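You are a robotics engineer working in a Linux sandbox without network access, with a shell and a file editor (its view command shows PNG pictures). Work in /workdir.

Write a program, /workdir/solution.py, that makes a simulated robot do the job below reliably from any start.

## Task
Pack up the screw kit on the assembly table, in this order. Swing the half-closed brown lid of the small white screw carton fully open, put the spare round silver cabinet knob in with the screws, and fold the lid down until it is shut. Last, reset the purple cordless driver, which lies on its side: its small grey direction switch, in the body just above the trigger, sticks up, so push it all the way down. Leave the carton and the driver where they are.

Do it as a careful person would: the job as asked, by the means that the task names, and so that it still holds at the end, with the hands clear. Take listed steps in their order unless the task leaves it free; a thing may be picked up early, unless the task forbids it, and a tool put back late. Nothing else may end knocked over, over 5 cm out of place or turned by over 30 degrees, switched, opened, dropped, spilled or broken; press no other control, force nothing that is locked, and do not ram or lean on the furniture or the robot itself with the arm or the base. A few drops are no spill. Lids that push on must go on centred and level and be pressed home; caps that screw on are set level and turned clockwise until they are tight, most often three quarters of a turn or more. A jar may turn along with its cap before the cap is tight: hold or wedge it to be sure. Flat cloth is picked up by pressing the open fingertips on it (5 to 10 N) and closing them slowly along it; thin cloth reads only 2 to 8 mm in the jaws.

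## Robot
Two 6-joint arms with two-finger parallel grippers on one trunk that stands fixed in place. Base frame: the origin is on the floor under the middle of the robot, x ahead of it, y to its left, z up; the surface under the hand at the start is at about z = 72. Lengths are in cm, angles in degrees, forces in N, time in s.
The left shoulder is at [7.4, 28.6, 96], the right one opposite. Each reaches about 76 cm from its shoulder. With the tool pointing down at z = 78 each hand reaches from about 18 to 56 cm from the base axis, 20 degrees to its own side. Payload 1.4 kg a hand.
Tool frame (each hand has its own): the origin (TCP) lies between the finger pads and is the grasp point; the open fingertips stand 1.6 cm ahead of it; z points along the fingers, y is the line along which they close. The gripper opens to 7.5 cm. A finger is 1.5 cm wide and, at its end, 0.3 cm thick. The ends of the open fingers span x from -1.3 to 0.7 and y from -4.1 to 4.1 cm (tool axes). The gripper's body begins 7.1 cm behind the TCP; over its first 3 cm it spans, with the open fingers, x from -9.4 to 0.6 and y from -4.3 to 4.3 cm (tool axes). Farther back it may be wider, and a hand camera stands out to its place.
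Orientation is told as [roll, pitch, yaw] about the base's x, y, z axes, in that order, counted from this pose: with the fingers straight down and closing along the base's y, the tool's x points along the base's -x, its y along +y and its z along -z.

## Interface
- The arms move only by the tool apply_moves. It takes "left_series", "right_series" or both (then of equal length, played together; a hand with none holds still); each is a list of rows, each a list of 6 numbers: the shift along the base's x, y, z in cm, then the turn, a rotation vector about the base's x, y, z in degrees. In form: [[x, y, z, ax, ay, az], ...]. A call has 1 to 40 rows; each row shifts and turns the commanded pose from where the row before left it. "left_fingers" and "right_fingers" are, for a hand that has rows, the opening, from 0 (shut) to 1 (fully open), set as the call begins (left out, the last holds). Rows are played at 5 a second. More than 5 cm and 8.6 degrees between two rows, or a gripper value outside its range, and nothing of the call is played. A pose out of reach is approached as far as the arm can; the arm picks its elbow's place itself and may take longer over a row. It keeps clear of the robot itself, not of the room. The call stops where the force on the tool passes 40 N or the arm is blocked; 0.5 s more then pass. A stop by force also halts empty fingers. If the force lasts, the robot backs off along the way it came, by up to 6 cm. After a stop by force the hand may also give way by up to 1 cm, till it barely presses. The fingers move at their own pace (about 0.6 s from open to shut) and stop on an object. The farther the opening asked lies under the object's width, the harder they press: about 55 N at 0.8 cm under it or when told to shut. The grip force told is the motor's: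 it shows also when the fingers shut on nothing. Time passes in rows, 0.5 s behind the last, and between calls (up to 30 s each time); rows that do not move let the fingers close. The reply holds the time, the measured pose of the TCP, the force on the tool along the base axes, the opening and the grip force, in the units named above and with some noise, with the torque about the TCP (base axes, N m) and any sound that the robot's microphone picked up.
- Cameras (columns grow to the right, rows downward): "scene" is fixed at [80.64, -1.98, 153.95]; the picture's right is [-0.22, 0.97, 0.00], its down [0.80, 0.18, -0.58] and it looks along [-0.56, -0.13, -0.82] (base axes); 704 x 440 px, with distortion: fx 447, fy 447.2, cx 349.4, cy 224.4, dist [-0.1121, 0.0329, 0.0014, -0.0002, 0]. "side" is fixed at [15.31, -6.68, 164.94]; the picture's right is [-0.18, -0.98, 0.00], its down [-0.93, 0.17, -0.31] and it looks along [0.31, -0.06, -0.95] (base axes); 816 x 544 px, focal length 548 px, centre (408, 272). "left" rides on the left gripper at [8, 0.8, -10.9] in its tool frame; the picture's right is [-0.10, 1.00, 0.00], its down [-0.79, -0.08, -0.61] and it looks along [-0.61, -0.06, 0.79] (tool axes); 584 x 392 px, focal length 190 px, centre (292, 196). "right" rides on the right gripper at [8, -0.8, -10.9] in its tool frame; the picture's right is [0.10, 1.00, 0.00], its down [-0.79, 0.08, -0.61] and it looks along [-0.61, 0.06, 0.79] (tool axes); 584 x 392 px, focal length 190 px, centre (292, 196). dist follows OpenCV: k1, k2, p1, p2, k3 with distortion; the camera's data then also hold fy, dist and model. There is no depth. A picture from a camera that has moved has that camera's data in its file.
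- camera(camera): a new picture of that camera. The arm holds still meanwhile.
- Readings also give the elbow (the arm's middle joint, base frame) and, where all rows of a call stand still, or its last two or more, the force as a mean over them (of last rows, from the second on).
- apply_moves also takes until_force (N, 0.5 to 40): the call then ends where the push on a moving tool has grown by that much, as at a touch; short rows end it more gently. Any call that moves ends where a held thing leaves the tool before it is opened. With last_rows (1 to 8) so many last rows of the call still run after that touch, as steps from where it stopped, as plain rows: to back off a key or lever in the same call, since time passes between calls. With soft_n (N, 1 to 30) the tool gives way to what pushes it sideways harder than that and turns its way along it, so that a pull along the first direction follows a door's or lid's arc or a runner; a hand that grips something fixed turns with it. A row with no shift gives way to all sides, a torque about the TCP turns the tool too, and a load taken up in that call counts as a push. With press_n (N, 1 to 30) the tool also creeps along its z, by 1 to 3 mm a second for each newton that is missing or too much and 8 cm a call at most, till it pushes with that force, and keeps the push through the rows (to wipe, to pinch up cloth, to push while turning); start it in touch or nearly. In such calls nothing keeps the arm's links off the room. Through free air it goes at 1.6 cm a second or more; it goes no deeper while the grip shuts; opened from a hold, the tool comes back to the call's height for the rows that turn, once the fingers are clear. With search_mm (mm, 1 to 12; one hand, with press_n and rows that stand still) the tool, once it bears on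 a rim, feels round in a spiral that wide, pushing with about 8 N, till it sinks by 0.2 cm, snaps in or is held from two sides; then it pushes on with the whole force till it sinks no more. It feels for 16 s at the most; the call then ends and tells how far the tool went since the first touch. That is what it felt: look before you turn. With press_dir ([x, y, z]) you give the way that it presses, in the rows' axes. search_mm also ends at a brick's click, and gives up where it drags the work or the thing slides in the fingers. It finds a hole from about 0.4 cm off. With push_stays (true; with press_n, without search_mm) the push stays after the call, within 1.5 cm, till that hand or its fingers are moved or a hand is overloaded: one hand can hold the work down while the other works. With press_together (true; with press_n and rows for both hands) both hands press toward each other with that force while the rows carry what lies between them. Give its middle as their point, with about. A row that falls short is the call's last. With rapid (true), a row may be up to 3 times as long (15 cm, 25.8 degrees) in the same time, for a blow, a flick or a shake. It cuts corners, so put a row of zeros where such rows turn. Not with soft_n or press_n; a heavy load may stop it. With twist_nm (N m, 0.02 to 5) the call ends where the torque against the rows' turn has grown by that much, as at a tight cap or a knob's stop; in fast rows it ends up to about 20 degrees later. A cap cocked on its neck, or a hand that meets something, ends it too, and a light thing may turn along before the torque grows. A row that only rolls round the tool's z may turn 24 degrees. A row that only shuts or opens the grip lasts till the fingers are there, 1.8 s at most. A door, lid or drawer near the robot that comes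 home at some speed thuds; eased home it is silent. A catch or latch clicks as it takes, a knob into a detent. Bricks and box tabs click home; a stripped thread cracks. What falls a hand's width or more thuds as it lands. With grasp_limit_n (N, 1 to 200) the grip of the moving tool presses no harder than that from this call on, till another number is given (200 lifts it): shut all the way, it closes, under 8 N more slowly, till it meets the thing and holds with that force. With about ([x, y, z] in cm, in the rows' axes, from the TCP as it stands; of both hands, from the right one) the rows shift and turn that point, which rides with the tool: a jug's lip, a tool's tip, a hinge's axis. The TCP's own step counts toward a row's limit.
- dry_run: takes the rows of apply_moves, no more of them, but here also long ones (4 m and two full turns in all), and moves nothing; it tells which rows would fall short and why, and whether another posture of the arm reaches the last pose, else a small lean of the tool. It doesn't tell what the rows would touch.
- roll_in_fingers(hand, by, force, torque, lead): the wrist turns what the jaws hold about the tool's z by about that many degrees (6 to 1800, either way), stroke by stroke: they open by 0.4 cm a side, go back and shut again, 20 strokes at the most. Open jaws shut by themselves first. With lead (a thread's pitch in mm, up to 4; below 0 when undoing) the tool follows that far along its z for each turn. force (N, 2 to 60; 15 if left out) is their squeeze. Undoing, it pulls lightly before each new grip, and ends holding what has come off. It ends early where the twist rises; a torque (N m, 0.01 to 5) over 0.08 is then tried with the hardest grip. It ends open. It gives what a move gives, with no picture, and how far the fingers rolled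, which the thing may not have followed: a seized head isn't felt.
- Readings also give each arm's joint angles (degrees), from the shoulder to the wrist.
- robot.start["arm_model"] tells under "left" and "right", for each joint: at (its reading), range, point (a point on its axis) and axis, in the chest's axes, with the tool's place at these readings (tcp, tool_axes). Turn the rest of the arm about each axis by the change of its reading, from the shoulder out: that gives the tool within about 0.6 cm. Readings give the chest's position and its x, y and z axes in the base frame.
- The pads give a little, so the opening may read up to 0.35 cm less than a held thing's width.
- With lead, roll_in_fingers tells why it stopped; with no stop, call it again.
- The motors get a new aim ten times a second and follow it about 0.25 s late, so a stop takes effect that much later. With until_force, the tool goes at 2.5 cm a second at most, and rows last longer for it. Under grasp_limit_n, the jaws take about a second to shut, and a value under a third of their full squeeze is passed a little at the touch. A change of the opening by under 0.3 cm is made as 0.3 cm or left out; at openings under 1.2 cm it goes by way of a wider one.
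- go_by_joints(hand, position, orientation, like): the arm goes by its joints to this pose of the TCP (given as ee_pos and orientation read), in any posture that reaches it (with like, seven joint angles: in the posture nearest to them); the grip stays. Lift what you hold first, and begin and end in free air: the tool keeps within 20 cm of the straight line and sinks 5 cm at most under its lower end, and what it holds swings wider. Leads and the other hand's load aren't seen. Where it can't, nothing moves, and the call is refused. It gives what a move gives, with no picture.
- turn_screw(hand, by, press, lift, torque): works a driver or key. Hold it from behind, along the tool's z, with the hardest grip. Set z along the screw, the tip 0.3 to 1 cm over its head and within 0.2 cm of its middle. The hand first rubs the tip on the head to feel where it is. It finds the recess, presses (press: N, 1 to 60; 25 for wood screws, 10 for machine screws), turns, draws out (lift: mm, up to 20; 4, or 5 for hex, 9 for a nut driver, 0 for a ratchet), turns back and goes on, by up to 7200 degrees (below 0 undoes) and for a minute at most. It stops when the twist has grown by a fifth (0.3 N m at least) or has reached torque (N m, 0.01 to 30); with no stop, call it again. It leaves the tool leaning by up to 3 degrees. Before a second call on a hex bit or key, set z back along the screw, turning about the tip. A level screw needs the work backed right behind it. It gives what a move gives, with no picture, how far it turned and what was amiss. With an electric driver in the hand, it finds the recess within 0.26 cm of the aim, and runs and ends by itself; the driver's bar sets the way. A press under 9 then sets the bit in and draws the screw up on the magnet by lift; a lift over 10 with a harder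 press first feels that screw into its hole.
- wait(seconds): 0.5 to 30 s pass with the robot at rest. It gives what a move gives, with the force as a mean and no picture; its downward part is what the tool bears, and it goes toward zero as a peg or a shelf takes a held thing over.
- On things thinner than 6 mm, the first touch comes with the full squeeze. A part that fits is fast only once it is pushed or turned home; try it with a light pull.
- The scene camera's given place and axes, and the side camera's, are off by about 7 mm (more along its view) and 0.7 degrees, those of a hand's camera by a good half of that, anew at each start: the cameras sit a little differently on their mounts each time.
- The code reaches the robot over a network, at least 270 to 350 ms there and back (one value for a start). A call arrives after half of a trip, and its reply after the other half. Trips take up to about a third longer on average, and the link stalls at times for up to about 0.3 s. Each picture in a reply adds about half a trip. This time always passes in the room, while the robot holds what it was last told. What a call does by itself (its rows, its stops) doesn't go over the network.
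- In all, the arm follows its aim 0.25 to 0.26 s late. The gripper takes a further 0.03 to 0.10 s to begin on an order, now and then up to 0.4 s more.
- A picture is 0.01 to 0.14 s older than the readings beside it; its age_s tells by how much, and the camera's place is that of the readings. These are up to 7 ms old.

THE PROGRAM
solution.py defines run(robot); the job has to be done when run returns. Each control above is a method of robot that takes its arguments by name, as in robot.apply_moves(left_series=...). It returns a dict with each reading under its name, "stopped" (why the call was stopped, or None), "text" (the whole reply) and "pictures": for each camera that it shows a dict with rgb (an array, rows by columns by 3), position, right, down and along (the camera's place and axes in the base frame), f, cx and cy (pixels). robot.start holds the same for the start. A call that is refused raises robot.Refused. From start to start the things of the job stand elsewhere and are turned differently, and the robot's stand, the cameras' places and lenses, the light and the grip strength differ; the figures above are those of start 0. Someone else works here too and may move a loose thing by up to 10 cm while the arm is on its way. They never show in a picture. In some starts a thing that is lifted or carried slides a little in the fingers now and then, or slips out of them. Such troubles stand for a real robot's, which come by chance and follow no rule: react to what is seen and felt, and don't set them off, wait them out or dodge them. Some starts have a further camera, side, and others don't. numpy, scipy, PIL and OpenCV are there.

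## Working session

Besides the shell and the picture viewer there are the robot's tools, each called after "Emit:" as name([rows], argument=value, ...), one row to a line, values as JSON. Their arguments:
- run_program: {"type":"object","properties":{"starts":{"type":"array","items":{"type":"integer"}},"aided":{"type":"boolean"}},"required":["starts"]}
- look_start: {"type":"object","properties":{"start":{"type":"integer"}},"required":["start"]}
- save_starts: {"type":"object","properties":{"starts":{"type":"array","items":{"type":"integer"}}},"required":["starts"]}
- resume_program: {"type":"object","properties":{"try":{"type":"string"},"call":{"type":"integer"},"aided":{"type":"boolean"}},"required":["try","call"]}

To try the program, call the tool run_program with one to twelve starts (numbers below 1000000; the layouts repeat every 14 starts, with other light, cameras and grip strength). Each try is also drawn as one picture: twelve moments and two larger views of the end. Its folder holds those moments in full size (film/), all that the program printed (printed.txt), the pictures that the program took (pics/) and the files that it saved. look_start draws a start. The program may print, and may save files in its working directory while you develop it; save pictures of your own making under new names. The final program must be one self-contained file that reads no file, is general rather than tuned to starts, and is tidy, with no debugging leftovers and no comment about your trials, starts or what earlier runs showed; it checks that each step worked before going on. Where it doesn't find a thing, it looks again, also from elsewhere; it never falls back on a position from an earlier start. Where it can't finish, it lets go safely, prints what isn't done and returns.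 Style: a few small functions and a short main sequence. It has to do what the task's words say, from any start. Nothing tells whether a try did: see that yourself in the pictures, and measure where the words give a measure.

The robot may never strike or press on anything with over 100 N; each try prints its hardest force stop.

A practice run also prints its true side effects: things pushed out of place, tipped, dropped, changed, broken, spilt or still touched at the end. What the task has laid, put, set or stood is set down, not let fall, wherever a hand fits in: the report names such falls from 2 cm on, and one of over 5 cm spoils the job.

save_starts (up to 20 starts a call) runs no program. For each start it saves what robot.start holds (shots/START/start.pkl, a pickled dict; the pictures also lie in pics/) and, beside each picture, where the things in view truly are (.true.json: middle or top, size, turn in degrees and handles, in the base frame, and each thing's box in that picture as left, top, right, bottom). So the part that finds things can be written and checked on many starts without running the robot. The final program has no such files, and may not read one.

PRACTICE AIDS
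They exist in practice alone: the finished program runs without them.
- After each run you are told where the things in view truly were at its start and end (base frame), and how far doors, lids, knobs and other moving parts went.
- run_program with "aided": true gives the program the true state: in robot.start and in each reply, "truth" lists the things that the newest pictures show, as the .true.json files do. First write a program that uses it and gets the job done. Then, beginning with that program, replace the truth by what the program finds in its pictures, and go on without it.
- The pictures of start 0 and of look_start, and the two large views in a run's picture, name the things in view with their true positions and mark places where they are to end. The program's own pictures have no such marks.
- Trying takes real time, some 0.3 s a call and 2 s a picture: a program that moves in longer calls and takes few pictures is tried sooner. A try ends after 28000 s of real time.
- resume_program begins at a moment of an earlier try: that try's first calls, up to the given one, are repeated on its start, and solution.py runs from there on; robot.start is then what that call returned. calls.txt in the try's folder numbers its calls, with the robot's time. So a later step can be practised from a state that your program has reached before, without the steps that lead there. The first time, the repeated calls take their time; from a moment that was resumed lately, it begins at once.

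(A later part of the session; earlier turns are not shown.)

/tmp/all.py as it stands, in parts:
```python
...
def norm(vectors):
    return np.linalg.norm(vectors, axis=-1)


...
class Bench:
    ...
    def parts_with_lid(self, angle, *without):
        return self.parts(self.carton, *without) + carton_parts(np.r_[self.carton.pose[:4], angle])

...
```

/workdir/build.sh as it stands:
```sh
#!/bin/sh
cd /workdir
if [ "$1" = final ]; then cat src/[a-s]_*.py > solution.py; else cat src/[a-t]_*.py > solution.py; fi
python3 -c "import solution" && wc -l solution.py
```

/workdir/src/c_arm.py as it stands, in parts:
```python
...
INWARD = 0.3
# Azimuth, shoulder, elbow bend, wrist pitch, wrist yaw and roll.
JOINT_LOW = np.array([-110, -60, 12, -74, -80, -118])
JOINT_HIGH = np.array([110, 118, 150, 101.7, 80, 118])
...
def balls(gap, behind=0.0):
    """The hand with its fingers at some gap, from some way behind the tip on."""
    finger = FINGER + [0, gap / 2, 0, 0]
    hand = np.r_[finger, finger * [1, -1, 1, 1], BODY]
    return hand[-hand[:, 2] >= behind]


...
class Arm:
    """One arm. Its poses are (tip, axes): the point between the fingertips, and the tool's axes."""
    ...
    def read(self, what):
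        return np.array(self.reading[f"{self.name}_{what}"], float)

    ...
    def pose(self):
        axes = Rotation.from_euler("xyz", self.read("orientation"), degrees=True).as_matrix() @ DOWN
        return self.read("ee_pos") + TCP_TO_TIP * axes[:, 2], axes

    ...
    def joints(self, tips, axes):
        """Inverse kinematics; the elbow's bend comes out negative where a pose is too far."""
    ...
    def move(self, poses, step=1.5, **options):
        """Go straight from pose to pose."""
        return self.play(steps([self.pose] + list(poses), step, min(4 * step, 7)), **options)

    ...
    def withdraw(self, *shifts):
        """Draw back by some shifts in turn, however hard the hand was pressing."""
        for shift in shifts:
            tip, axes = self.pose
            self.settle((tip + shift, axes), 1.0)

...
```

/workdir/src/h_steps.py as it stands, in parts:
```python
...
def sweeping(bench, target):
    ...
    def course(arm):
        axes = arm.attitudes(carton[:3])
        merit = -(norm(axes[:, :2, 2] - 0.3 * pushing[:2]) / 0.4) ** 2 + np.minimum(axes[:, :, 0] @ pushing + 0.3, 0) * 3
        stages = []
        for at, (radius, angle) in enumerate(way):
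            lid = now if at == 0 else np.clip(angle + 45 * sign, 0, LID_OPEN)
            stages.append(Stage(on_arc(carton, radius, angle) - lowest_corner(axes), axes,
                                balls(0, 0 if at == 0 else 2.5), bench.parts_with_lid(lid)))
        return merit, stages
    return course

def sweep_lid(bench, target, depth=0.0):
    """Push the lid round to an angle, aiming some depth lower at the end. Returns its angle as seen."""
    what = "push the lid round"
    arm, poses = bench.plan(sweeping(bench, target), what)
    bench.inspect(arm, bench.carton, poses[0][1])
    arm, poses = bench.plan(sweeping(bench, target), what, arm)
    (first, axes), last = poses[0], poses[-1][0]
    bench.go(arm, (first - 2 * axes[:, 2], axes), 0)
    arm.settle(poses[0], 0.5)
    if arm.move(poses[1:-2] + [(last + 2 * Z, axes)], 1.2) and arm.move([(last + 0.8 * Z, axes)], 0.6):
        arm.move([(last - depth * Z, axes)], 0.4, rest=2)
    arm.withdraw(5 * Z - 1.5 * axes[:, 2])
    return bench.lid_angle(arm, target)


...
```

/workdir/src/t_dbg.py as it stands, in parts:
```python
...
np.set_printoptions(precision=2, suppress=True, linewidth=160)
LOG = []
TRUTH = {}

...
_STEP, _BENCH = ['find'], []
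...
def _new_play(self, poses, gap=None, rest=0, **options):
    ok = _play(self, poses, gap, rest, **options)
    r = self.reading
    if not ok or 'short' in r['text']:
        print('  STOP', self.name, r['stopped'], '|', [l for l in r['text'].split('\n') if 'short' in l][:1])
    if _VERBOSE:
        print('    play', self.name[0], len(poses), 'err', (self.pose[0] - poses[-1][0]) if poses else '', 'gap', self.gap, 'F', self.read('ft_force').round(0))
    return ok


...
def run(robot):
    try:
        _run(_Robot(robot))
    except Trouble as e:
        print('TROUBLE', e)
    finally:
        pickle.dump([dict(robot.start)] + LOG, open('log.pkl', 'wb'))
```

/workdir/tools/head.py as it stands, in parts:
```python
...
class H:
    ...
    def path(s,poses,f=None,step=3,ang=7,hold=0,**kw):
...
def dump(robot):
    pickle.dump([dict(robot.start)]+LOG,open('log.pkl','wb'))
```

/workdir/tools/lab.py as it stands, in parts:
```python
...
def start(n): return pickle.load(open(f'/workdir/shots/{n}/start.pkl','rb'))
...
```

Emit:
run_program(starts=[9,1,11], aided=true)

```text
start 9: the program ran to its end; ended at 364 s after 131 calls; force stops 1, the hardest at 40 N; side effects: none; picture: runs/013_start9/film.png
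truly, at the start (base frame, cm): carton lid middle [55.8, 2.9, 83.1], turned to 39.8 degrees (shut 0.0, open 170.0); cabinet knob middle [66.5, 9.6, 73.3], turned 90.0 degrees; open screw carton middle [55.9, 2.1, 75.7], turned 95.0 degrees; cordless driver direction switch middle [62.2, -16.0, 75.5], slid to 0.8 (shut 0.0, open 0.8); carcass screw middle [51.7, 0.4, 72.8], turned 101.0 degrees; carcass screw middle [53.9, 1.1, 72.8], turned 96.0 degrees; carcass screw middle [55.6, 3.4, 72.8], turned 93.0 degrees; carcass screw middle [58.1, 1.3, 72.8], turned 100.0 degrees; carcass screw middle [60.2, 3.4, 72.8], turned 102.0 degrees
truly, at the end (base frame, cm): carton lid middle [55.6, 0.7, 79.6], turned to -0.0 degrees (shut 0.0, open 170.0); cabinet knob middle [56.7, -1.6, 73.7], turned -35.0 degrees; open screw carton middle [55.6, 1.2, 75.7], turned 96.0 degrees; cordless driver direction switch middle [62.2, -16.1, 74.7], slid to -0.0 (shut 0.0, open 0.8)
truly, parts that move: carton lid turns from 0 (shut) to 170 (open) degrees: 39.8 at the start, -0 to 170 on the way, -0 at the end; cordless driver direction switch slides from 0 (shut) to 8 (open) mm: 8 at the start, -0 to 8 on the way, -0 at the end; cordless driver trigger slides from 0 (shut) to 8 (open) mm: -0 at the start, -0 to -0 on the way, -0 at the end; cordless driver chuck turns from 0 (shut) to 360 (open) degrees: -0 at the start, -0 to -0 on the way, -0 at the end; battery release button turns from 0 (shut) to 10 (open) degrees: -0 at the start, -0 to -0 on the way, -0 at the end
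  #8 left knob [67.3  7.6 72.6 -4.2  0. ] c0.77 e0.80 err [ 0.3 -0.4  0.6 -4.2  0. ]
  #9 left knob [67.4  7.5 73.  -4.6  0. ] c0.72 e0.72 err [ 0.4 -0.5  1.  -4.6  0. ]
  #10 left knob [67.4  7.6 72.7 -4.6  0. ] c0.75 e0.78 err [ 0.4 -0.4  0.7 -4.6  0. ]
set_down 90.8
  #11 left knob [56.6 24.1 72.6  3.8  0. ] c0.74 e0.75 err [0.2 0.7 0.6 3.8 0. ]
sweep_lid 101.9
  #12 right carton [ 56.6   2.   71.9 271.8  40.6] c0.84 e0.94 err [ 0.7 -0.1 -0.1 -3.2  0.8]
  #13 right carton [ 56.7   1.9  72.  272.7 169. ] c0.70 e0.96 err [ 0.8 -0.2  0.  -2.3 -1. ]
pack_knob 137.0
pick_knob 137.0
  #14 left knob [56.9 23.5 72.   3.8  0. ] c0.67 e0.88 err [ 0.5  0.1 -0.   3.8  0. ]
  #15 left carton [ 56.4   0.5  73.4 276.1 170. ] c0.78 e0.70 err [ 0.5 -1.6  1.4  1.1 -0. ]
set_down 169.4
knob_packed 185.1
  #16 left carton [ 56.3   0.9  72.8 275.9 170. ] c0.72 e0.94 err [ 0.4 -1.1  0.8  0.9 -0. ]
   contents 1.5231546211727818
raise_lid 189.4
  #17 right carton [ 56.1   1.7  71.9 272.6 170. ] c0.68 e0.94 err [ 0.2 -0.3 -0.1 -2.4 -0. ]
  #18 right carton [ 55.8   1.1  72.  273.5 123.2] c0.77 e0.88 err [ 0.3 -0.1 -0.  -2.5 -0.2]
sweep_lid 229.6
  #19 left carton [ 55.8   0.1  73.1 277.2 123.2] c0.77 e0.82 err [ 0.3 -1.1  1.1  1.2 -0.2]
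  STOP left stopped in row 2 (left hand): the force on the tool passed its limit at 40 N (the readings are from after the stop); the commanded pose is now the measured one | []
Trouble: the left hand was stopped.
let_go 266.5
  #20 scene carton [ 56.4   1.2  71.5 276.    0. ] c0.84 e0.95 err [ 0.8 -0.  -0.5 -0.   0. ]
  #20 scene driver [ 62.8 -16.2  71.8 342.2   0.8] c0.89 e0.89 err [ 0.6 -0.2 -0.2  0.2 -0. ]
  #21 left carton [ 55.4  -0.6  73.  276.5   1.2] c0.80 e0.88 err [-0.2 -1.8  1.   0.5  1.2]
sweep_lid 288.2
  #22 left carton [ 55.7   0.5  72.9 276.    1.2] c0.84 e0.87 err [ 0.1 -0.7  0.9 -0.   1.2]
  #23 left carton [ 55.6   0.6  73.3 276.5  -1. ] c0.83 e0.88 err [ 0.  -0.6  1.3  0.5 -1. ]
reset_switch 310.9
  #24 right driver [ 62.6 -16.1  72.  339.8   0.8] c0.91 e0.86 err [ 0.4 -0.1 -0.  -2.2 -0. ]
switch_height 326.5
  #25 right driver [ 62.4 -16.1  71.9 340.1   0.8] c0.91 e0.74 err [ 0.2 -0.1 -0.1 -1.9 -0. ]
   height 0.6000000000000001 [0.75 0.82 0.88 0.93 0.94 0.95 0.96 0.96] true 0.8
   pressed [ 0.12  0.12 -0.23] [-1. -0. 12.]
switch_height 353.0
  #26 right driver [ 62.4 -16.1  71.9 340.    0.8] c0.86 e0.77 err [ 0.2  0.  -0.1 -2.   0.8]
   height 0.0 [0.93 0.84 0.8  0.78 0.77 0.77 0.79 0.8 ] true -0.0
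let_go 354.9
All done.

start 1: the program ran to its end; ended at 205 s after 78 calls; force stops 0; side effects: none; picture: runs/013_start1/film.png
truly, at the start (base frame, cm): carton lid middle [51.9, 4.5, 83.1], turned to 39.8 degrees (shut 0.0, open 170.0); cabinet knob middle [69.2, -0.9, 73.3], turned -121.0 degrees; open screw carton middle [51.8, 3.7, 75.7], turned 80.0 degrees; cordless driver direction switch middle [67.2, -16.0, 75.5], slid to 0.8 (shut 0.0, open 0.8); carcass screw middle [47.4, 3.1, 72.8], turned 87.0 degrees; carcass screw middle [49.6, 3.2, 72.8], turned 82.0 degrees; carcass screw middle [51.8, 5.1, 72.8], turned 78.0 degrees; carcass screw middle [53.7, 2.4, 72.8], turned 86.0 degrees; battery pack middle [64.0, -29.7, 75.7], turned -18.0 degrees
truly, at the end (base frame, cm): carton lid middle [51.7, 3.2, 79.6], turned to -0.0 degrees (shut 0.0, open 170.0); cabinet knob middle [51.9, 1.0, 73.7], turned -65.0 degrees; open screw carton middle [51.8, 3.7, 75.7], turned 81.0 degrees; cordless driver direction switch middle [67.5, -15.9, 74.7], slid to -0.0 (shut 0.0, open 0.8)
truly, parts that move: carton lid turns from 0 (shut) to 170 (open) degrees: 39.8 at the start, -0 to 170 on the way, -0 at the end; cordless driver direction switch slides from 0 (shut) to 8 (open) mm: 8 at the start, -0 to 8 on the way, -0 at the end; cordless driver trigger slides from 0 (shut) to 8 (open) mm: -0 at the start, -0 to -0 on the way, -0 at the end; cordless driver chuck turns from 0 (shut) to 360 (open) degrees: -0 at the start, -0 to -0 on the way, -0 at the end; battery release button turns from 0 (shut) to 10 (open) degrees: -0 at the start, -0 to -0 on the way, -0 at the end
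  #1 scene carton [ 52.5   3.8  72.4 259.9  39.9] c0.82 e0.92 err [ 0.7  0.1  0.4 -0.1  0.1]
  #1 scene driver [ 68.3 -16.8  73.  341.9   0.8] c0.88 e0.92 err [ 1.1 -0.8  1.  -0.1  0. ]
  #1 scene knob [69.6 -0.4 72.   4.  -0. ] c0.73 e0.88 err [ 0.4  0.5  0.   4.  -0. ]
sweep_lid 9.8
  #2 right carton [ 52.2   4.2  71.8 259.2  39.9] c0.85 e0.93 err [ 0.4  0.5 -0.2 -0.8  0.1]
  #3 right carton [ 52.    4.2  71.7 259.1 167.7] c0.68 e0.94 err [ 0.2  0.5 -0.3 -1.9 -2.3]
pack_knob 39.9
pick_knob 39.9
  #4 right knob [69.4 -0.6 72.   4.   0. ] c0.62 e0.92 err [ 0.2  0.3 -0.   4.   0. ]
  #5 right carton [ 51.6   4.2  72.  259.4 170. ] c0.73 e0.94 err [-0.2  0.5 -0.  -1.6 -0. ]
set_down 59.7
knob_packed 76.0
  #6 right carton [ 51.8   3.5  72.3 259.6 170. ] c0.69 e0.91 err [-0.  -0.2  0.3 -1.4 -0. ]
   contents 1.5231546211727818
raise_lid 79.6
  #7 left carton [ 51.8   3.4  72.1 260.7 170. ] c0.79 e0.94 err [ 0.  -0.3  0.1 -0.3 -0. ]
  #8 left carton [ 51.9   3.3  72.  260.8 121.4] c0.82 e0.83 err [ 0.1 -0.4 -0.  -0.2  2. ]
sweep_lid 122.6
  #9 left carton [ 52.    3.6  72.  260.7 121.4] c0.81 e0.91 err [ 0.2 -0.1  0.  -0.3  2. ]
  #10 left carton [ 51.9   3.5  72.6 260.9  -1. ] c0.85 e0.95 err [ 0.1 -0.2  0.6 -0.1 -1. ]
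reset_switch 152.2
  #11 right driver [ 67.5 -16.   72.1 340.5   0.8] c0.88 e0.89 err [ 0.3  0.   0.1 -1.5  0. ]
switch_height 166.8
  #12 right driver [ 67.4 -15.7  72.  340.8   0.8] c0.87 e0.81 err [ 0.2  0.3  0.  -1.2  0. ]
   height 0.6000000000000001 [0.79 0.8  0.87 0.9  0.92 0.94 0.95 0.95] true 0.8
   pressed [ 0.85  0.71 -0.11] [ 3.  0. 10.]
switch_height 194.0
  #13 right driver [ 67.8 -15.6  72.  339.8   0.8] c0.84 e0.83 err [ 0.3  0.3  0.  -2.2  0.8]
   height 0.0 [0.9  0.8  0.77 0.75 0.76 0.75 0.76 0.78] true -0.0
let_go 195.8
All done.

start 11: the program ran to its end; ended at 196 s after 80 calls; force stops 0; side effects: none; picture: runs/013_start11/film.png
truly, at the start (base frame, cm): carton lid middle [44.9, -11.9, 83.1], turned to 39.8 degrees (shut 0.0, open 170.0); cabinet knob middle [46.5, 8.3, 73.3], turned 146.0 degrees; open screw carton middle [44.1, -12.1, 75.7], turned 11.0 degrees; cordless driver direction switch middle [62.2, -16.0, 75.5], slid to 0.8 (shut 0.0, open 0.8); carcass screw middle [41.9, -8.2, 72.8], turned 18.0 degrees; carcass screw middle [42.8, -10.3, 72.8], turned 13.0 degrees; carcass screw middle [45.9, -16.2, 72.8], turned 19.0 degrees; carcass screw middle [45.4, -11.7, 72.8], turned 9.0 degrees; battery pack middle [59.0, -29.8, 75.7], turned -18.0 degrees
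truly, at the end (base frame, cm): carton lid middle [44.0, -12.2, 79.6], turned to -0.0 degrees (shut 0.0, open 170.0); cabinet knob middle [45.0, -15.5, 73.7], turned -178.0 degrees; open screw carton middle [44.4, -12.1, 75.7], turned 13.0 degrees; cordless driver direction switch middle [62.2, -16.1, 74.7], slid to -0.0 (shut 0.0, open 0.8)
truly, parts that move: carton lid turns from 0 (shut) to 170 (open) degrees: 39.8 at the start, -0 to 170 on the way, -0 at the end; cordless driver direction switch slides from 0 (shut) to 8 (open) mm: 8 at the start, -0 to 8 on the way, -0 at the end; cordless driver trigger slides from 0 (shut) to 8 (open) mm: -0 at the start, -0 to -0 on the way, -0 at the end; battery release button turns from 0 (shut) to 10 (open) degrees: -0 at the start, -0 to -0 on the way, -0 at the end; cordless driver chuck turns from 0 (shut) to 360 (open) degrees: -0 at the start, -0 to -0 on the way, -0 at the end
  #1 scene carton [ 46.4 -12.   72.1 190.8  39.9] c0.74 e0.90 err [ 2.3  0.1  0.1 -0.2  0.1]
  #1 scene driver [ 63.7 -17.1  72.4 341.5   0.8] c0.79 e0.94 err [ 1.5 -1.1  0.4 -0.5 -0. ]
  #1 scene knob NOT SEEN [1.   0.37 0.43]
  #2 side carton [ 42.9 -12.9  70.9 191.3  40.5] c0.90 e0.97 err [-1.2 -0.8 -1.1  0.3  0.7]
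  #2 side driver [ 61.6 -16.5  71.5 341.9   0.8] c0.86 e0.94 err [-0.6 -0.5 -0.5 -0.1 -0. ]
  #2 side knob [46.   8.1 71.9  4.  -0. ] c0.65 e0.88 err [-0.5 -0.2 -0.1  4.  -0. ]
sweep_lid 10.2
  #3 right carton [ 43.9 -12.7  71.5 187.3  40.5] c0.77 e0.83 err [-0.2 -0.6 -0.5 -3.7  0.7]
  #4 right carton [ 45.3 -12.2  71.9 188.6 170.5] c0.48 e0.83 err [-0.  -0.1 -0.1 -5.4  0.5]
pack_knob 40.8
pick_knob 40.8
  #5 left carton [ 45.4 -13.2  72.4 197.3 170. ] c0.66 e0.94 err [ 0.1 -1.1  0.4  3.3 -0. ]
  #6 left knob [46.3  7.8 71.9  4.5 -0. ] c0.74 e0.85 err [-0.2 -0.5 -0.1  4.5 -0. ]
  #7 left carton [ 45.1 -13.3  72.8 196.9 170. ] c0.73 e0.98 err [-0.2 -1.2  0.8  2.9  0. ]
set_down 78.7
knob_packed 95.8
  #8 left carton [ 45.8 -12.7  72.6 197.1 170. ] c0.56 e0.89 err [ 0.5 -0.6  0.6  3.1 -0. ]
   contents 1.5620499351813308
raise_lid 98.5
  #9 right carton [ 45.6 -12.   72.4 189.7 170. ] c0.65 e0.86 err [ 0.3  0.1  0.4 -4.3 -0. ]
  #10 right carton [ 44.9 -12.1  72.  189.  127.1] c0.69 e0.84 err [-0.   0.1  0.  -4.   0.4]
sweep_lid 132.6
  #11 right carton [ 45.5 -12.4  71.9 188.6 127.1] c0.65 e0.81 err [ 0.6 -0.2 -0.1 -4.4  0.4]
  #12 right carton [ 44.3 -12.   71.8 188.4   0.1] c0.83 e0.91 err [-0.1  0.1 -0.2 -4.6  0.1]
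reset_switch 155.3
  #13 right driver [ 62.9 -16.3  72.2 337.7   0.8] c0.88 e0.87 err [ 0.7 -0.3  0.2 -4.3  0. ]
switch_height 158.8
  #14 right driver [ 62.5 -15.9  72.1 338.3   0.8] c0.85 e0.71 err [ 0.3  0.1  0.1 -3.7 -0. ]
   height 0.7000000000000001 [0.8  0.85 0.92 0.94 0.96 0.97 0.97 0.97] true 0.8
   pressed [ 0.04 -0.04  0.  ] [ 2.  0. 13.]
switch_height 185.9
  #15 right driver [ 62.6 -16.   72.2 338.1   0.8] c0.85 e0.73 err [ 0.4  0.1  0.2 -3.9  0.8]
   height 0.0 [0.93 0.83 0.78 0.77 0.77 0.79 0.81 0.83] true -0.0
let_go 187.7
All done.
```

```bash
cd /workdir && ls runs/013_start9 && sed -n 88,104p runs/013_start9/calls.txt | cut -c1-400
```

```text
calls.txt
film
film.png
log.pkl
pics
printed.txt
solution.py
88 251.8 s apply_moves
89 257.5 s apply_moves
90 259.1 s apply_moves
91 261.1 s apply_moves
92 263.6 s apply_moves
93 265.2 s apply_moves
94 266.5 s apply_moves
95 275.5 s apply_moves
96 278.9 s apply_moves
97 279.3 s camera
98 288.2 s apply_moves
99 288.5 s camera
100 291.6 s apply_moves
101 291.9 s camera
102 295.4 s apply_moves
103 297.1 s apply_moves
104 298.3 s apply_moves
```

View /workdir/runs/013_start9/film.png

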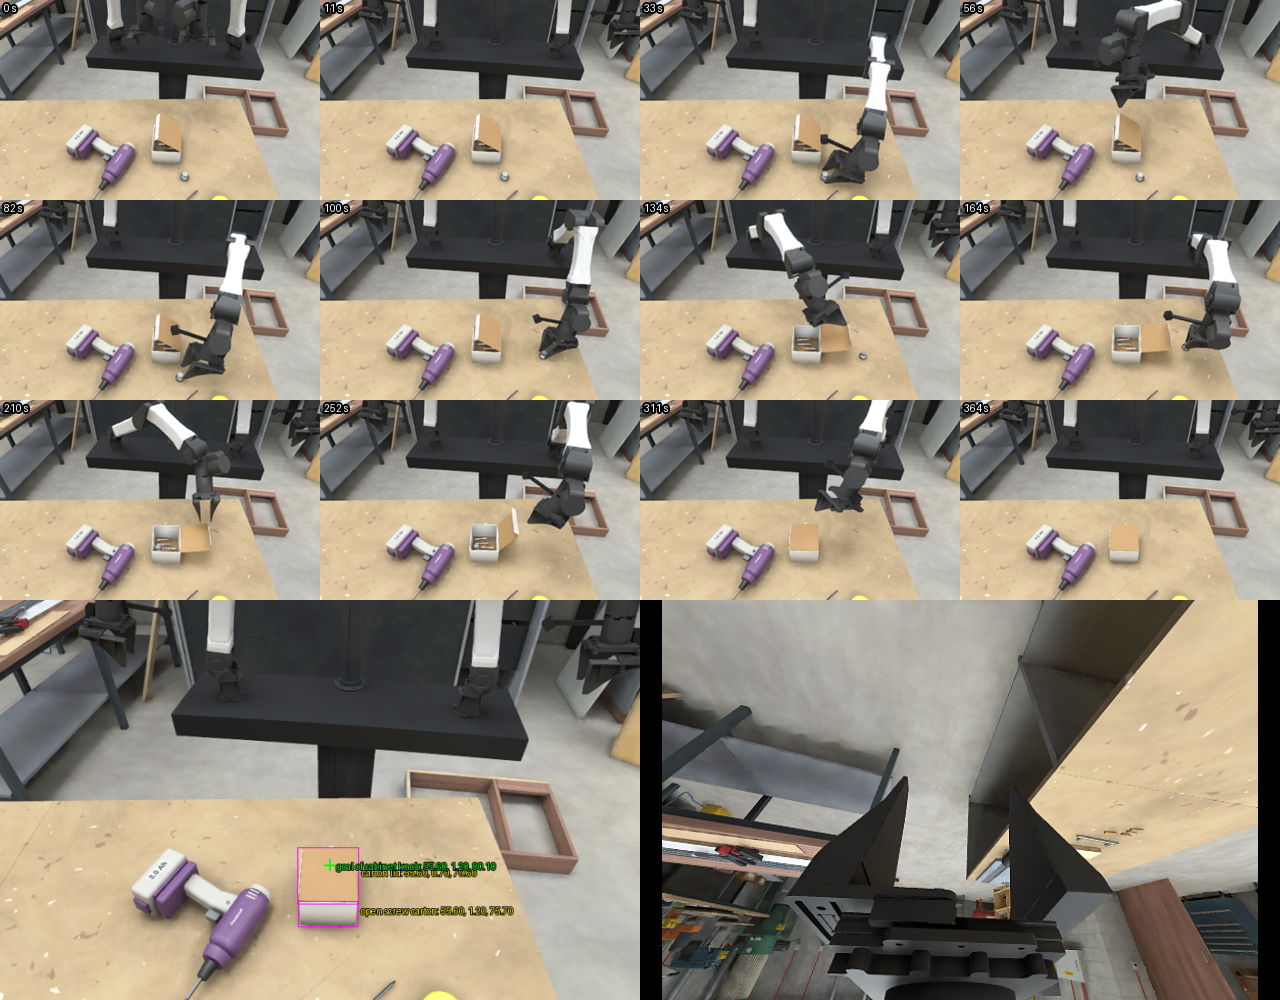

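```bash
cd /workdir && python3 - <<'E'
import re
s=open('src/t_dbg.py').read()
s=s.replace("""    if _VERBOSE:
        print('    play', self.name[0], len(poses), 'err', (self.pose[0] - poses[-1][0]) if poses else '', 'gap', self.gap, 'F', self.read('ft_force').round(0))
""","""    MOVES.append(dict(step=_STEP[-1], arm=self.name, n=len(poses), goal=poses[-1] if poses else None, pose=self.pose, gap=self.gap, F=self.read('ft_force'), t=r['t'], stopped=r['stopped'], joints=self.read('joint angles'), options=options))
""")
s=s.replace("LOG = []\n","LOG, MOVES = [], []\n")
s=s.replace("open('log.pkl', 'wb'))","open('log.pkl', 'wb'))\n        pickle.dump(MOVES, open('moves.pkl', 'wb'))")
open('src/t_dbg.py','w').write(s)
E
cat > /tmp/mv.py <<'E'
import pickle,sys,numpy as np
np.set_printoptions(precision=1,suppress=True,linewidth=200)
M=pickle.load(open(sys.argv[1]+'/moves.pkl','rb'))
t0,t1=float(sys.argv[2]),float(sys.argv[3])
for m in M:
    if t0<=m['t']<=t1:
        print(f"{m['t']:6.1f} {m['step'][:10]:10s} {m['arm'][0]} n{m['n']:2d} at",m['pose'][0],'err',(m['pose'][0]-m['goal'][0]) if m['goal'] else '',f"gap {m['gap']:.1f} F",m['F'].round(0),'J',m['joints'].round(0), 'STOP' if m['stopped'] else '')
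E
./build.sh
```

```text
1371 solution.py
```

Emit:
run_program(starts=[9], aided=true)

```text
start 9: the program ran to its end; ended at 291 s after 102 calls; force stops 0; side effects: none; picture: runs/014_start9/film.png
truly, at the start (base frame, cm): carton lid middle [55.8, 2.9, 83.1], turned to 39.8 degrees (shut 0.0, open 170.0); cabinet knob middle [66.5, 9.6, 73.3], turned 90.0 degrees; open screw carton middle [55.9, 2.1, 75.7], turned 95.0 degrees; cordless driver direction switch middle [62.2, -16.0, 75.5], slid to 0.8 (shut 0.0, open 0.8); carcass screw middle [51.7, 0.4, 72.8], turned 101.0 degrees; carcass screw middle [53.9, 1.1, 72.8], turned 96.0 degrees; carcass screw middle [55.6, 3.4, 72.8], turned 93.0 degrees; carcass screw middle [58.1, 1.3, 72.8], turned 100.0 degrees; carcass screw middle [60.2, 3.4, 72.8], turned 102.0 degrees
truly, at the end (base frame, cm): carton lid middle [57.0, 1.2, 79.6], turned to -0.0 degrees (shut 0.0, open 170.0); cabinet knob middle [60.6, -0.4, 73.7], turned -110.0 degrees; open screw carton middle [57.0, 1.6, 75.7], turned 97.0 degrees; cordless driver direction switch middle [62.2, -16.1, 74.7], slid to -0.0 (shut 0.0, open 0.8)
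truly, parts that move: carton lid turns from 0 (shut) to 170 (open) degrees: 39.8 at the start, -0 to 170 on the way, -0 at the end; cordless driver direction switch slides from 0 (shut) to 8 (open) mm: 8 at the start, -0 to 8 on the way, -0 at the end; cordless driver trigger slides from 0 (shut) to 8 (open) mm: -0 at the start, -0 to -0 on the way, -0 at the end; cordless driver chuck turns from 0 (shut) to 360 (open) degrees: -0 at the start, -0 to -0 on the way, -0 at the end; battery release button turns from 0 (shut) to 10 (open) degrees: -0 at the start, -0 to -0 on the way, -0 at the end
  #1 scene carton [ 56.4   2.2  71.8 274.6  39.8] c0.90 e0.93 err [ 0.5  0.1 -0.2 -0.4 -0. ]
  #1 scene driver [ 62.8 -16.1  71.8 342.2   0.8] c0.90 e0.88 err [ 0.6 -0.1 -0.2  0.2 -0. ]
  #1 scene knob [67.5  9.7 72.  -2.1 -0. ] c0.76 e0.85 err [ 1.   0.1 -0.  -2.1 -0. ]
move_knob_aside 10.7
pick_knob 10.7
  #3 left carton [ 56.    1.4  73.5 275.8  39.8] c0.86 e0.84 err [ 0.1 -0.7  1.5  0.8 -0. ]
  #4 left knob [67.1  9.4 72.9  4.1  0. ] c0.76 e0.72 err [ 0.6 -0.2  0.9  4.1  0. ]
set_down 38.1
  #5 left knob [59.8 25.5 72.3  4.4  0. ] c0.75 e0.75 err [0.2 0.8 0.3 4.4 0. ]
sweep_lid 50.3
  #6 right carton [ 56.4   2.2  72.1 273.2  39.8] c0.87 e0.97 err [ 0.5  0.1  0.1 -1.8 -0. ]
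  #7 right carton [ 56.6   2.1  72.2 273.9 169. ] c0.65 e0.94 err [ 0.7  0.   0.2 -1.1 -1. ]
pack_knob 85.5
pick_knob 85.5
  #8 left knob [60.2 24.8 72.1 -3.9  0. ] c0.72 e0.83 err [ 0.6  0.1  0.1 -3.9  0. ]
  #9 left carton [ 56.5   0.4  73.1 276.7 170. ] c0.73 e0.85 err [ 0.6 -1.7  1.1  1.7 -0. ]
set_down 120.5
knob_packed 140.7
  #10 left carton [ 55.9   0.2  72.9 277.2 170. ] c0.79 e0.92 err [-0.7 -1.5  0.9  2.2 -0. ]
   contents 1.4560219778561037
raise_lid 143.7
  #11 right carton [ 56.9   1.4  71.9 274.1 170. ] c0.73 e0.93 err [ 0.3 -0.3 -0.1 -0.9 -0. ]
  #12 right carton [ 57.4   1.   72.1 275.5 125.3] c0.75 e0.86 err [ 0.5 -0.7  0.1 -1.5  2.8]
sweep_lid 184.5
  #13 left carton [ 57.5   0.2  73.3 278.9 125.3] c0.72 e0.83 err [ 0.6 -1.5  1.3  1.9  2.8]
  #14 left carton NOT SEEN [1.   0.56 0.46]
  #15 scene carton [ 57.7   1.4  71.4 276.8  -0.8] c0.83 e0.88 err [ 0.7 -0.2 -0.6 -0.2 -0.8]
  #16 left carton [ 56.6  -0.5  72.3 279.7   0.7] c0.77 e0.77 err [-0.4 -2.1  0.3  2.7  0.7]
reset_switch 238.8
  #17 right driver [ 62.5 -16.1  72.  340.6   0.8] c0.89 e0.88 err [ 0.3 -0.1 -0.  -1.4  0. ]
switch_height 254.4
  #18 right driver [ 62.4 -16.   71.9 340.8   0.8] c0.90 e0.76 err [ 0.2 -0.  -0.1 -1.2 -0. ]
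   height 0.7000000000000001 [0.75 0.81 0.87 0.91 0.93 0.95 0.96 0.96] true 0.8
   pressed [-0.    0.   -0.23] [-2. -1. 12.]
switch_height 281.0
  #19 right driver [ 62.4 -16.1  71.9 340.8   0.8] c0.87 e0.75 err [ 0.2  0.  -0.1 -1.2  0.8]
   height 0.0 [0.93 0.83 0.8  0.78 0.78 0.78 0.79 0.81] true -0.0
let_go 282.3
All done.
```

```bash
cd /workdir && python3 /tmp/mv.py runs/014_start9 100 240; cat > solution.py <<'E'
def run(robot):
    print(robot.start["text"])
E
```

```text
 101.4 pick_knob  l n27 at [59.6 25.9 79.2] err [0.1 0.1 0.3] gap 5.1 F [-5.  0.  0.] J [ -4.  64.   0.  48.  63.  79. 101.] 
 104.0 pick_knob  l n 4 at [59.8 24.7 76.2] err [-0.3 -0.1  0. ] gap 5.1 F [-9. -1.  1.] J [ -2.  69.   0.  46.  62.  79. 102.] 
 105.2 pick_knob  l n 1 at [60.2 24.7 76.2] err [ 0.1 -0.   0. ] gap 5.1 F [-8.  0.  1.] J [ -2.  69.   0.  45.  62.  79. 102.] 
 106.9 pick_knob  l n 3 at [60.6 24.3 74. ] err [0.3 0.  0.3] gap 5.1 F [ 1. -0.  2.] J [ -2.  72.   0.  45.  59.  79. 102.] 
 108.1 pick_knob  l n 1 at [60.5 24.2 73.8] err [ 0.2 -0.1  0.1] gap 5.1 F [0. 0. 2.] J [ -2.  72.   0.  45.  59.  80. 102.] 
 111.1 pick_knob  l n 0 at [60.4 24.1 73.8] err  gap 1.6 F [3. 1. 3.] J [ -2.  72.   0.  45.  59.  79. 102.] 
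 113.3 pick_knob  l n 7 at [59.4 24.8 77.8] err [-0.6 -0.4 -1.8] gap 1.6 F [ 9.  1. -1.] J [ -3.  67.   0.  46.  65.  79. 102.] 
 120.5 pack_knob  l n26 at [56.5  1.  85.5] err [0.1 0.7 1.3] gap 1.6 F [-14.   8.  -2.] J [28. 62.  0. 37. 55. 89. 29.] 
 127.0 set_down   l n19 at [60.4 -1.  85.2] err [ 0.2 -0.   0. ] gap 1.6 F [-8.  5. -1.] J [ 31.  60.   0.  46.  43.  81. -79.] 
 129.3 set_down   l n 6 at [60.3 -1.  81.1] err [-0.  -0.1  0.5] gap 1.6 F [-0. -0.  1.] J [ 31.  62.   0.  52.  36.  80. -80.] 
 131.3 set_down   l n 5 at [60.  -0.9 76.6] err [-0.3  0.  -0.5] gap 1.6 F [-7.  4.  1.] J [ 31.  65.   0.  56.  30.  80. -80.] 
 132.7 set_down   l n 2 at [60.5 -1.2 76.2] err [ 0.2 -0.3  0.5] gap 1.6 F [-3.  1.  2.] J [ 31.  66.   0.  56.  28.  80. -80.] 
 133.9 set_down   l n 1 at [60.5 -1.1 75.9] err [ 0.2 -0.2  0.3] gap 1.6 F [ 1. -2.  1.] J [ 31.  66.   0.  56.  27.  80. -80.] 
 135.9 set_down   l n 0 at [60.4 -1.  75.6] err  gap 3.6 F [-3.  2.  2.] J [ 31.  66.   0.  56.  27.  80. -80.] 
 139.1 set_down   l n11 at [60.1 -0.7 84. ] err [-0.3  0.3 -2.1] gap 3.6 F [ 5. -4. -2.] J [ 31.  61.   0.  47.  43.  80. -80.] 
 140.7 set_down   l n 3 at [60.3 -1.  86.5] err [-0.   0.   0.5] gap 3.6 F [ 1. -1. -0.] J [ 31.  60.   0.  44.  46.  80. -80.] 
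 143.7 knob_packe l n 9 at [48.8  0.4 90.9] err [ 0.2 -0.1 -0.1] gap 7.5 F [ 2. -3. -1.] J [ 50.  52.   0.  55.  68. 124. -92.] 
 153.6 raise_lid  l n40 at [10.2 54.5 99.2] err [-0.1 -0.1  0.9] gap 7.5 F [ 1. -0.  0.] J [-80.  -9.   0. 106.  69.  91.  -0.] 
 161.7 raise_lid  r n35 at [49.7  1.6 92.7] err [-0.5  0.1  0.6] gap 7.5 F [-11.  -8.  -4.] J [33. 47.  0. 48. 60. 89. 37.] 
 165.2 raise_lid  r n 7 at [51.1 15.3 84.1] err [ 0.3 -0.  -0.8] gap 3.5 F [-6. -8. -1.] J [ 50.  62.   0.  48.  30. 114.  41.] 
 166.4 raise_lid  r n 2 at [52.  16.  84.8] err [-0.   0.4  1.2] gap 3.5 F [-6. -8.  1.] J [ 49.  64.   0.  44.  32. 115.  40.] 
 168.1 raise_lid  r n 3 at [53.2 15.7 82.2] err [-0.1 -0.2 -0.2] gap 3.5 F [-4. -4.  0.] J [ 48.  69.   0.  39.  32. 115.  40.] 
 169.5 raise_lid  r n 1 at [53.3 16.  82.5] err [0.  0.1 0.1] gap 3.5 F [-1.  0. -1.] J [ 48.  70.   0.  36.  33. 114.  40.] 
 173.3 raise_lid  r n 0 at [53.2 16.3 82.3] err  gap 0.0 F [3. 4. 2.] J [ 48.  71.   0.  35.  34. 114.  40.] 
 177.1 raise_lid  r n15 at [53.6 10.7 88.9] err [-0.1  0.4  0. ] gap 0.0 F [3. 3. 1.] J [ 34.  44.   0.  98. -31.  79.  64.] 
 179.2 raise_lid  r n 0 at [53.5 10.5 88.6] err  gap 3.0 F [ 1.  3. -0.] J [ 34.  44.   0.  99. -31.  79.  63.] 
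 181.0 raise_lid  r n 4 at [51.3  7.9 90. ] err [ 0.2 -0.2 -0.9] gap 3.0 F [ 4.  3. -2.] J [ 33.  36.   0. 108. -31.  78.  63.] 
 184.5 raise_lid  r n11 at [49.9  5.8 94.7] err [ 0.1 -0.4  1.2] gap 7.5 F [6. 4. 3.] J [ 42.  53.   0.  35.  74. 113. 108.] 
 193.9 sweep_lid  r n36 at [ 10.4 -54.6  97.8] err [ 0.1 -0.  -0.5] gap 7.5 F [ 0. -5.  4.] J [-79. -10.   0. 110.  65.  91.   0.] 
 201.9 sweep_lid  l n34 at [52.6  3.3 94.6] err [ 0.  -0.1 -0.2] gap 7.5 F [10. -5.  4.] J [ 29.  48.   0.  42.  75. 101. 102.] 
 205.9 sweep_lid  l n 7 at [54.6 16.1 89.6] err [ 0.  -0.1  0.7] gap 0.6 F [ 0. -0.  1.] J [ 5. 40.  0. 72. 53. 73. 85.] 
 207.5 sweep_lid  l n 3 at [54.9 15.9 87. ] err [-0.1  0.3 -0.1] gap 0.0 F [-9.  0. -0.] J [ 5. 43.  0. 73. 50. 73. 85.] 
 213.1 sweep_lid  l n24 at [58.  -3.  83.1] err [ 0.1 -0.1  0. ] gap 0.0 F [-14.   6.  -0.] J [ 25.  69.   0.  34.  57.  78. 105.] 
 214.5 sweep_lid  l n 3 at [58.1 -3.1 81.8] err [ 0.2 -0.1 -0.1] gap 0.0 F [13. -5.  1.] J [ 25.  70.   0.  34.  56.  78. 105.] 
 216.5 sweep_lid  l n 4 at [57.7 -2.9 81.3] err [-0.2 -0.   0.9] gap 0.0 F [ 6. -2.  4.] J [ 25.  69.   0.  39.  54.  78. 105.] 
 218.9 sweep_lid  l n 7 at [57.3 -2.4 87.1] err [-0.1 -0.  -0.6] gap 0.0 F [-14.   7.  -2.] J [ 25.  66.   0.  31.  64.  78. 105.] 
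 221.0 sweep_lid  l n 5 at [50.6  7.1 87.1] err [ 0.  -0.  -1.4] gap 7.5 F [ 8. -2. -1.] J [ 16.  28.   0. 107.  10.  72.  88.] 
 229.8 sweep_lid  l n32 at [10.6 54.9 99. ] err [0.3 0.4 0.8] gap 7.5 F [1. 1. 0.] J [-81.  -9.   0. 106.  68.  88.  -2.] 
 238.8 sweep_lid  l n34 at [48.5 -1.6 93.2] err [-0.3 -0.1  0.3] gap 7.5 F [-8.  8. -4.] J [ 40.  43.   0.  56.  66. 112. 101.] 
```

Emit:
resume_program(try="runs/013_start9", call=93)

```text
start 9: the program ran to its end; ended at 266 s after 0 calls; force stops 0; side effects: none; picture: runs/015_start9/film.png
truly, at the start (base frame, cm): carton lid middle [55.8, 2.9, 83.1], turned to 39.8 degrees (shut 0.0, open 170.0); cabinet knob middle [66.5, 9.6, 73.3], turned 90.0 degrees; open screw carton middle [55.9, 2.1, 75.7], turned 95.0 degrees; cordless driver direction switch middle [62.2, -16.0, 75.5], slid to 0.8 (shut 0.0, open 0.8); carcass screw middle [51.7, 0.4, 72.8], turned 101.0 degrees; carcass screw middle [53.9, 1.1, 72.8], turned 96.0 degrees; carcass screw middle [55.6, 3.4, 72.8], turned 93.0 degrees; carcass screw middle [58.1, 1.3, 72.8], turned 100.0 degrees; carcass screw middle [60.2, 3.4, 72.8], turned 102.0 degrees
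truly, at the end (base frame, cm): carton lid middle [55.6, 0.7, 79.6], turned to -0.0 degrees (shut 0.0, open 170.0); cabinet knob middle [56.7, -1.7, 73.7], turned -35.0 degrees; open screw carton middle [55.6, 1.2, 75.7], turned 96.0 degrees; cordless driver direction switch middle [62.2, -16.0, 75.5], slid to 0.8 (shut 0.0, open 0.8); carcass screw middle [51.5, -0.6, 72.8], turned 103.0 degrees; carcass screw middle [58.1, 0.5, 72.8], turned 106.0 degrees; cordless driver middle [63.4, -19.2, 75.2], turned -18.0 degrees; cordless driver trigger middle [64.4, -18.4, 75.1], slid to -0.0 (shut 0.0, open 0.8); driver bit middle [72.5, 12.5, 72.3], turned 138.0 degrees; cordless driver chuck middle [74.5, -16.5, 74.9], turned to -0.0 degrees (shut 0.0, open 360.0); battery pack middle [59.0, -29.8, 75.7], turned -18.0 degrees; tape measure middle [75.9, 21.1, 73.7], turned 130.0 degrees; battery release button middle [64.5, -31.8, 75.7], turned to -0.0 degrees (shut 0.0, open 10.0)
truly, parts that move: carton lid turns from 0 (shut) to 170 (open) degrees: 39.8 at the start, -0 to 170 on the way, -0 at the end; cordless driver direction switch slides from 0 (shut) to 8 (open) mm: 8 at the start, 8 to 8 on the way, 8 at the end; cordless driver trigger slides from 0 (shut) to 8 (open) mm: -0 at the start, -0 to -0 on the way, -0 at the end; cordless driver chuck turns from 0 (shut) to 360 (open) degrees: -0 at the start, -0 to -0 on the way, -0 at the end; battery release button turns from 0 (shut) to 10 (open) degrees: -0 at the start, -0 to -0 on the way, -0 at the end
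t: 265.2
left_ee_pos: [54.87, -1.63, 87.89]
left_orientation: [-18.8, 9.4, 56.0]
left_ft_force: [-36.3, 16.0, -8.3]
left_wrist_torque: [-0.08, -0.02, -0.02]
left_finger_gap: 0.0
left_grasp_force: 17.8
left_joint angles: [25.4, 66.5, 0.0, 29.9, 66.1, 78.4, 84.8]
left_elbow: [29.72, 18.79, 106.49]
right_ee_pos: [10.29, -54.11, 99.41]
right_orientation: [-1.0, -15.3, -80.1]
right_ft_force: [0.4, -2.3, 0.9]
right_wrist_torque: [-0.01, 0.06, -0.05]
right_finger_gap: 7.49
right_grasp_force: 0.1
right_joint angles: [-79.2, -10.4, 0.0, 110.1, 65.0, 91.2, 0.8]
right_elbow: [5.5, -27.32, 121.98]
left joints allow a turn about the tool's z of: [0.0, -30.0]
chest position: [0.0, -0.01, 96.0]
chest axes: [[1.0, 0.0, 0.0], [0.0, 1.0, 0.0], [0.0, 0.0, 1.0]]
```

```bash
cd /workdir && ./build.sh && cat > /tmp/eb.py <<'E'
import sys,pickle,numpy as np
sys.path.insert(0,'/workdir'); import solution as S
np.set_printoptions(precision=1,suppress=True,linewidth=200)
class R: pass
rows=[]
for d in sys.argv[1:]:
    L=pickle.load(open(d+'/log.pkl','rb')); M=pickle.load(open(d+'/moves.pkl','rb'))
    r=R(); r.start=L[0]
    A={n:S.Arm(r,n) for n in('left','right')}
    for m in M:
        j=A[m['arm']].joints(*m['pose']); rows.append((j[2],m['joints'][3],np.linalg.norm(m['F'])))
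rows=np.array(rows)
for lo in (0,15,20,25,30,40,50,70,100):
    hi={0:15,15:20,20:25,25:30,30:40,40:50,50:70,70:100,100:170}[lo]
    s=rows[(rows[:,0]>=lo)&(rows[:,0]<hi)]
    if len(s): print(lo,hi,len(s),'offset',(s[:,1]-s[:,0]).mean().round(1),'F mean/max',s[:,2].mean().round(1),s[:,2].max().round(1))
E
python3 /tmp/eb.py runs/014_start9; cat /tmp/pl.py
```

```text
1371 solution.py
15 20 6 offset 13.6 F mean/max 9.6 15.9
20 25 11 offset 13.9 F mean/max 9.8 16.2
25 30 5 offset 13.8 F mean/max 7.0 11.6
30 40 21 offset 13.8 F mean/max 7.3 15.6
40 50 12 offset 13.8 F mean/max 4.1 11.8
50 70 8 offset 13.8 F mean/max 7.1 12.0
70 100 20 offset 13.8 F mean/max 4.3 8.4
import sys;sys.path.insert(0,'/workdir/tools')
from lab import *
class FR:
    def __init__(s,n):s.start=start(n)
def show(tag,course,arms):
    t=time.time();w=plan(arms,course)
    if w is None:print(f'{tag} NONE',end=' | ');return
    sc,arm,poses=w;T=np.array([p[0] for p in poses]);A=np.array([p[1] for p in poses]);j=arm.joints(T,A)
    print(f'{tag} {arm.name[0]} {sc:4.1f} sk{arm.slack(T,A).min():3.0f} sl{slant(A[0,:,2]):3.0f} eye{slant(A[0]@(5*Z-CAMERA)):3.0f} {j[0,4]:3.0f}{j[0,5]:5.0f}',end=' | ');return w
for n in range(14):
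    b=Bench(FR(n));T=truth(n);T.setdefault('driver',np.array([{1:67.2}.get(n%14,62.2),{7:-21,13:-21}.get(n%14,-16),72,-18,.8]))
    for th in b.things:th.pose=np.nan_to_num(T[th.name],nan=.8)
    print(f'{n:2}',end=' ')
    show('g45',grasping(b.knob.pose,b.parts_with_lid(45,b.knob)),b.arms)
    b.carton.pose[4]=170
    w=show('g170',grasping(b.knob.pose,b.parts(b.knob)),b.arms)
    if w:
        tip,ax=w[2][2];w[1].held=(middle_of(b.knob.parts)-tip)@ax;show('place',placing(b),[w[1]])
    b.knob.pose=None
    b.carton.pose[4]=125;show('shut',sweeping(b,0),b.arms);print()
```

```bash
cd /workdir && python3 - <<'E'
s=open('src/c_arm.py').read()
s=s.replace("JOINT_LOW = np.array([-110, -60, 12, -74, -80, -118])","JOINT_LOW = np.array([-110, -60, 18, -74, -80, -118])")
s=s.replace("# Azimuth, shoulder, elbow bend, wrist pitch, wrist yaw and roll.","# Azimuth, shoulder, elbow bend, wrist pitch, wrist yaw and roll. A straight elbow misreads forces.")
open('src/c_arm.py','w').write(s)
s=open('src/h_steps.py').read()
s=s.replace("""                                balls(0, 0 if at == 0 else 2.5), bench.parts_with_lid(lid)))
        return merit, stages
""","""                                balls(0, 0 if at == 0 else 2.5), bench.parts_with_lid(lid)))
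        return merit, stages + [stages[-1]._replace(tip=stages[-1].tip + 4 * Z - 2 * axes[:, :, 2])]
""")
s=s.replace("""    (first, axes), last = poses[0], poses[-1][0]
""","""    (first, axes), (last, _), (clear, _) = poses[0], poses[-2], poses[-1]
""")
s=s.replace("arm.move(poses[1:-2] + [(last + 2 * Z, axes)], 1.2)","arm.move(poses[1:-3] + [(last + 2 * Z, axes)], 1.2)")
s=s.replace("    arm.withdraw(5 * Z - 1.5 * axes[:, 2])\n","    arm.withdraw(clear - last)\n")
open('src/h_steps.py','w').write(s)
E
./build.sh && python3 /tmp/pl.py
```

```text
1371 solution.py
 0 g45 r -0.8 sk  9 sl 22 eye  3 -22  107 | g170 r -0.8 sk  9 sl 22 eye  3 -22  107 | place r -1.5 sk 33 sl  0 eye 25  -0  -28 | shut r -0.0 sk 28 sl 22 eye 35  22   18 | 
 1 g45 r -12.3 sk 12 sl 55 eye 80  -0   -0 | g170 r -12.3 sk 12 sl 55 eye 80  -0   -0 | place r -2.3 sk 12 sl 27 eye 51  11   41 | shut l -0.1 sk 20 sl 14 eye 15 -13   73 | 
 2 g45 l -0.8 sk  9 sl 22 eye  3  22 -107 | g170 l -0.8 sk  9 sl 22 eye  3  22 -107 | place l -1.6 sk 24 sl  0 eye 25  -0   48 | shut r -0.0 sk 22 sl 22 eye 35  22   11 | 
 3 g45 l -0.8 sk  9 sl 22 eye  3 -22  107 | g170 l -0.8 sk  9 sl 22 eye  3 -22  107 | place l -3.4 sk  8 sl 25 eye 49  -0   20 | shut l -0.0 sk  8 sl 18 eye 15 -15   85 | 
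 4 g45 l -0.4 sk 23 sl  0 eye 25  -0    0 | g170 l -2.8 sk 12 sl 30 eye  7 -27   71 | place l -1.2 sk 18 sl 10 eye 34  10  100 | shut l -0.0 sk  8 sl 21 eye 10 -20   46 | 
 5 g45 l -1.0 sk  8 sl 25 eye  3 -23  107 | g170 l -1.8 sk  7 sl 25 eye  8 -23   97 | place l -3.3 sk  9 sl 25 eye 49  -0   20 | shut l -0.0 sk  9 sl 18 eye 15 -15   85 | 
 6 g45 r -4.0 sk 17 sl 40 eye 65   0    0 | g170 r -4.0 sk 17 sl 40 eye 65   0    0 | place r -2.7 sk 18 sl 27 eye 51 -10  -31 | shut r -0.2 sk 13 sl 18 eye 15  16  -84 | 
 7 g45 r -2.6 sk  6 sl 11 eye 15  11  -81 | g170 r -1.5 sk 10 sl 14 eye 39 -10  -51 | place r -1.1 sk 25 sl  0 eye 25  -0  -47 | shut r -0.0 sk 43 sl 18 eye 27  16  -39 | 
 8 g45 r -3.0 sk  9 sl 31 eye 56  11   22 | g170 r -3.0 sk  9 sl 31 eye 56  11   22 | place r -1.1 sk 26 sl  0 eye 25  -0  -19 | shut l -0.0 sk 38 sl 18 eye 27 -15   47 | 
 9 g45 l -5.3 sk  4 sl 27 eye 17 -13  113 | g170 NONE | shut l -0.2 sk 13 sl 22 eye 25 -18   65 | 
10 g45 l -0.8 sk  9 sl 22 eye  3  22 -107 | g170 l -0.8 sk  9 sl 22 eye  3  22 -107 | place l -1.8 sk  9 sl 14 eye 31 -10   27 | shut l -0.0 sk 14 sl 18 eye 27  15  -46 | 
11 g45 l -0.4 sk 30 sl  0 eye 25  -0  -75 | g170 l -0.4 sk 30 sl  0 eye 25  -0  -75 | place l -1.8 sk 13 sl 27 eye 48  10   60 | shut r -2.7 sk  7 sl 18 eye 35  -8  -94 | 
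12 g45 l -0.9 sk  7 sl 22 eye  3 -22  107 | g170 l -0.9 sk  7 sl 22 eye  3 -22  107 | place l -1.2 sk 36 sl  5 eye 30   0    0 | shut r -0.1 sk 13 sl 11 eye 14  11  -82 | 
13 g45 l -1.0 sk  8 sl 25 eye  3 -23  107 | g170 l -1.0 sk  8 sl 25 eye  3 -23  107 | place l -1.2 sk 18 sl 10 eye 34  10  100 | shut l -0.0 sk 10 sl 21 eye 30 -20  -11 | 
```

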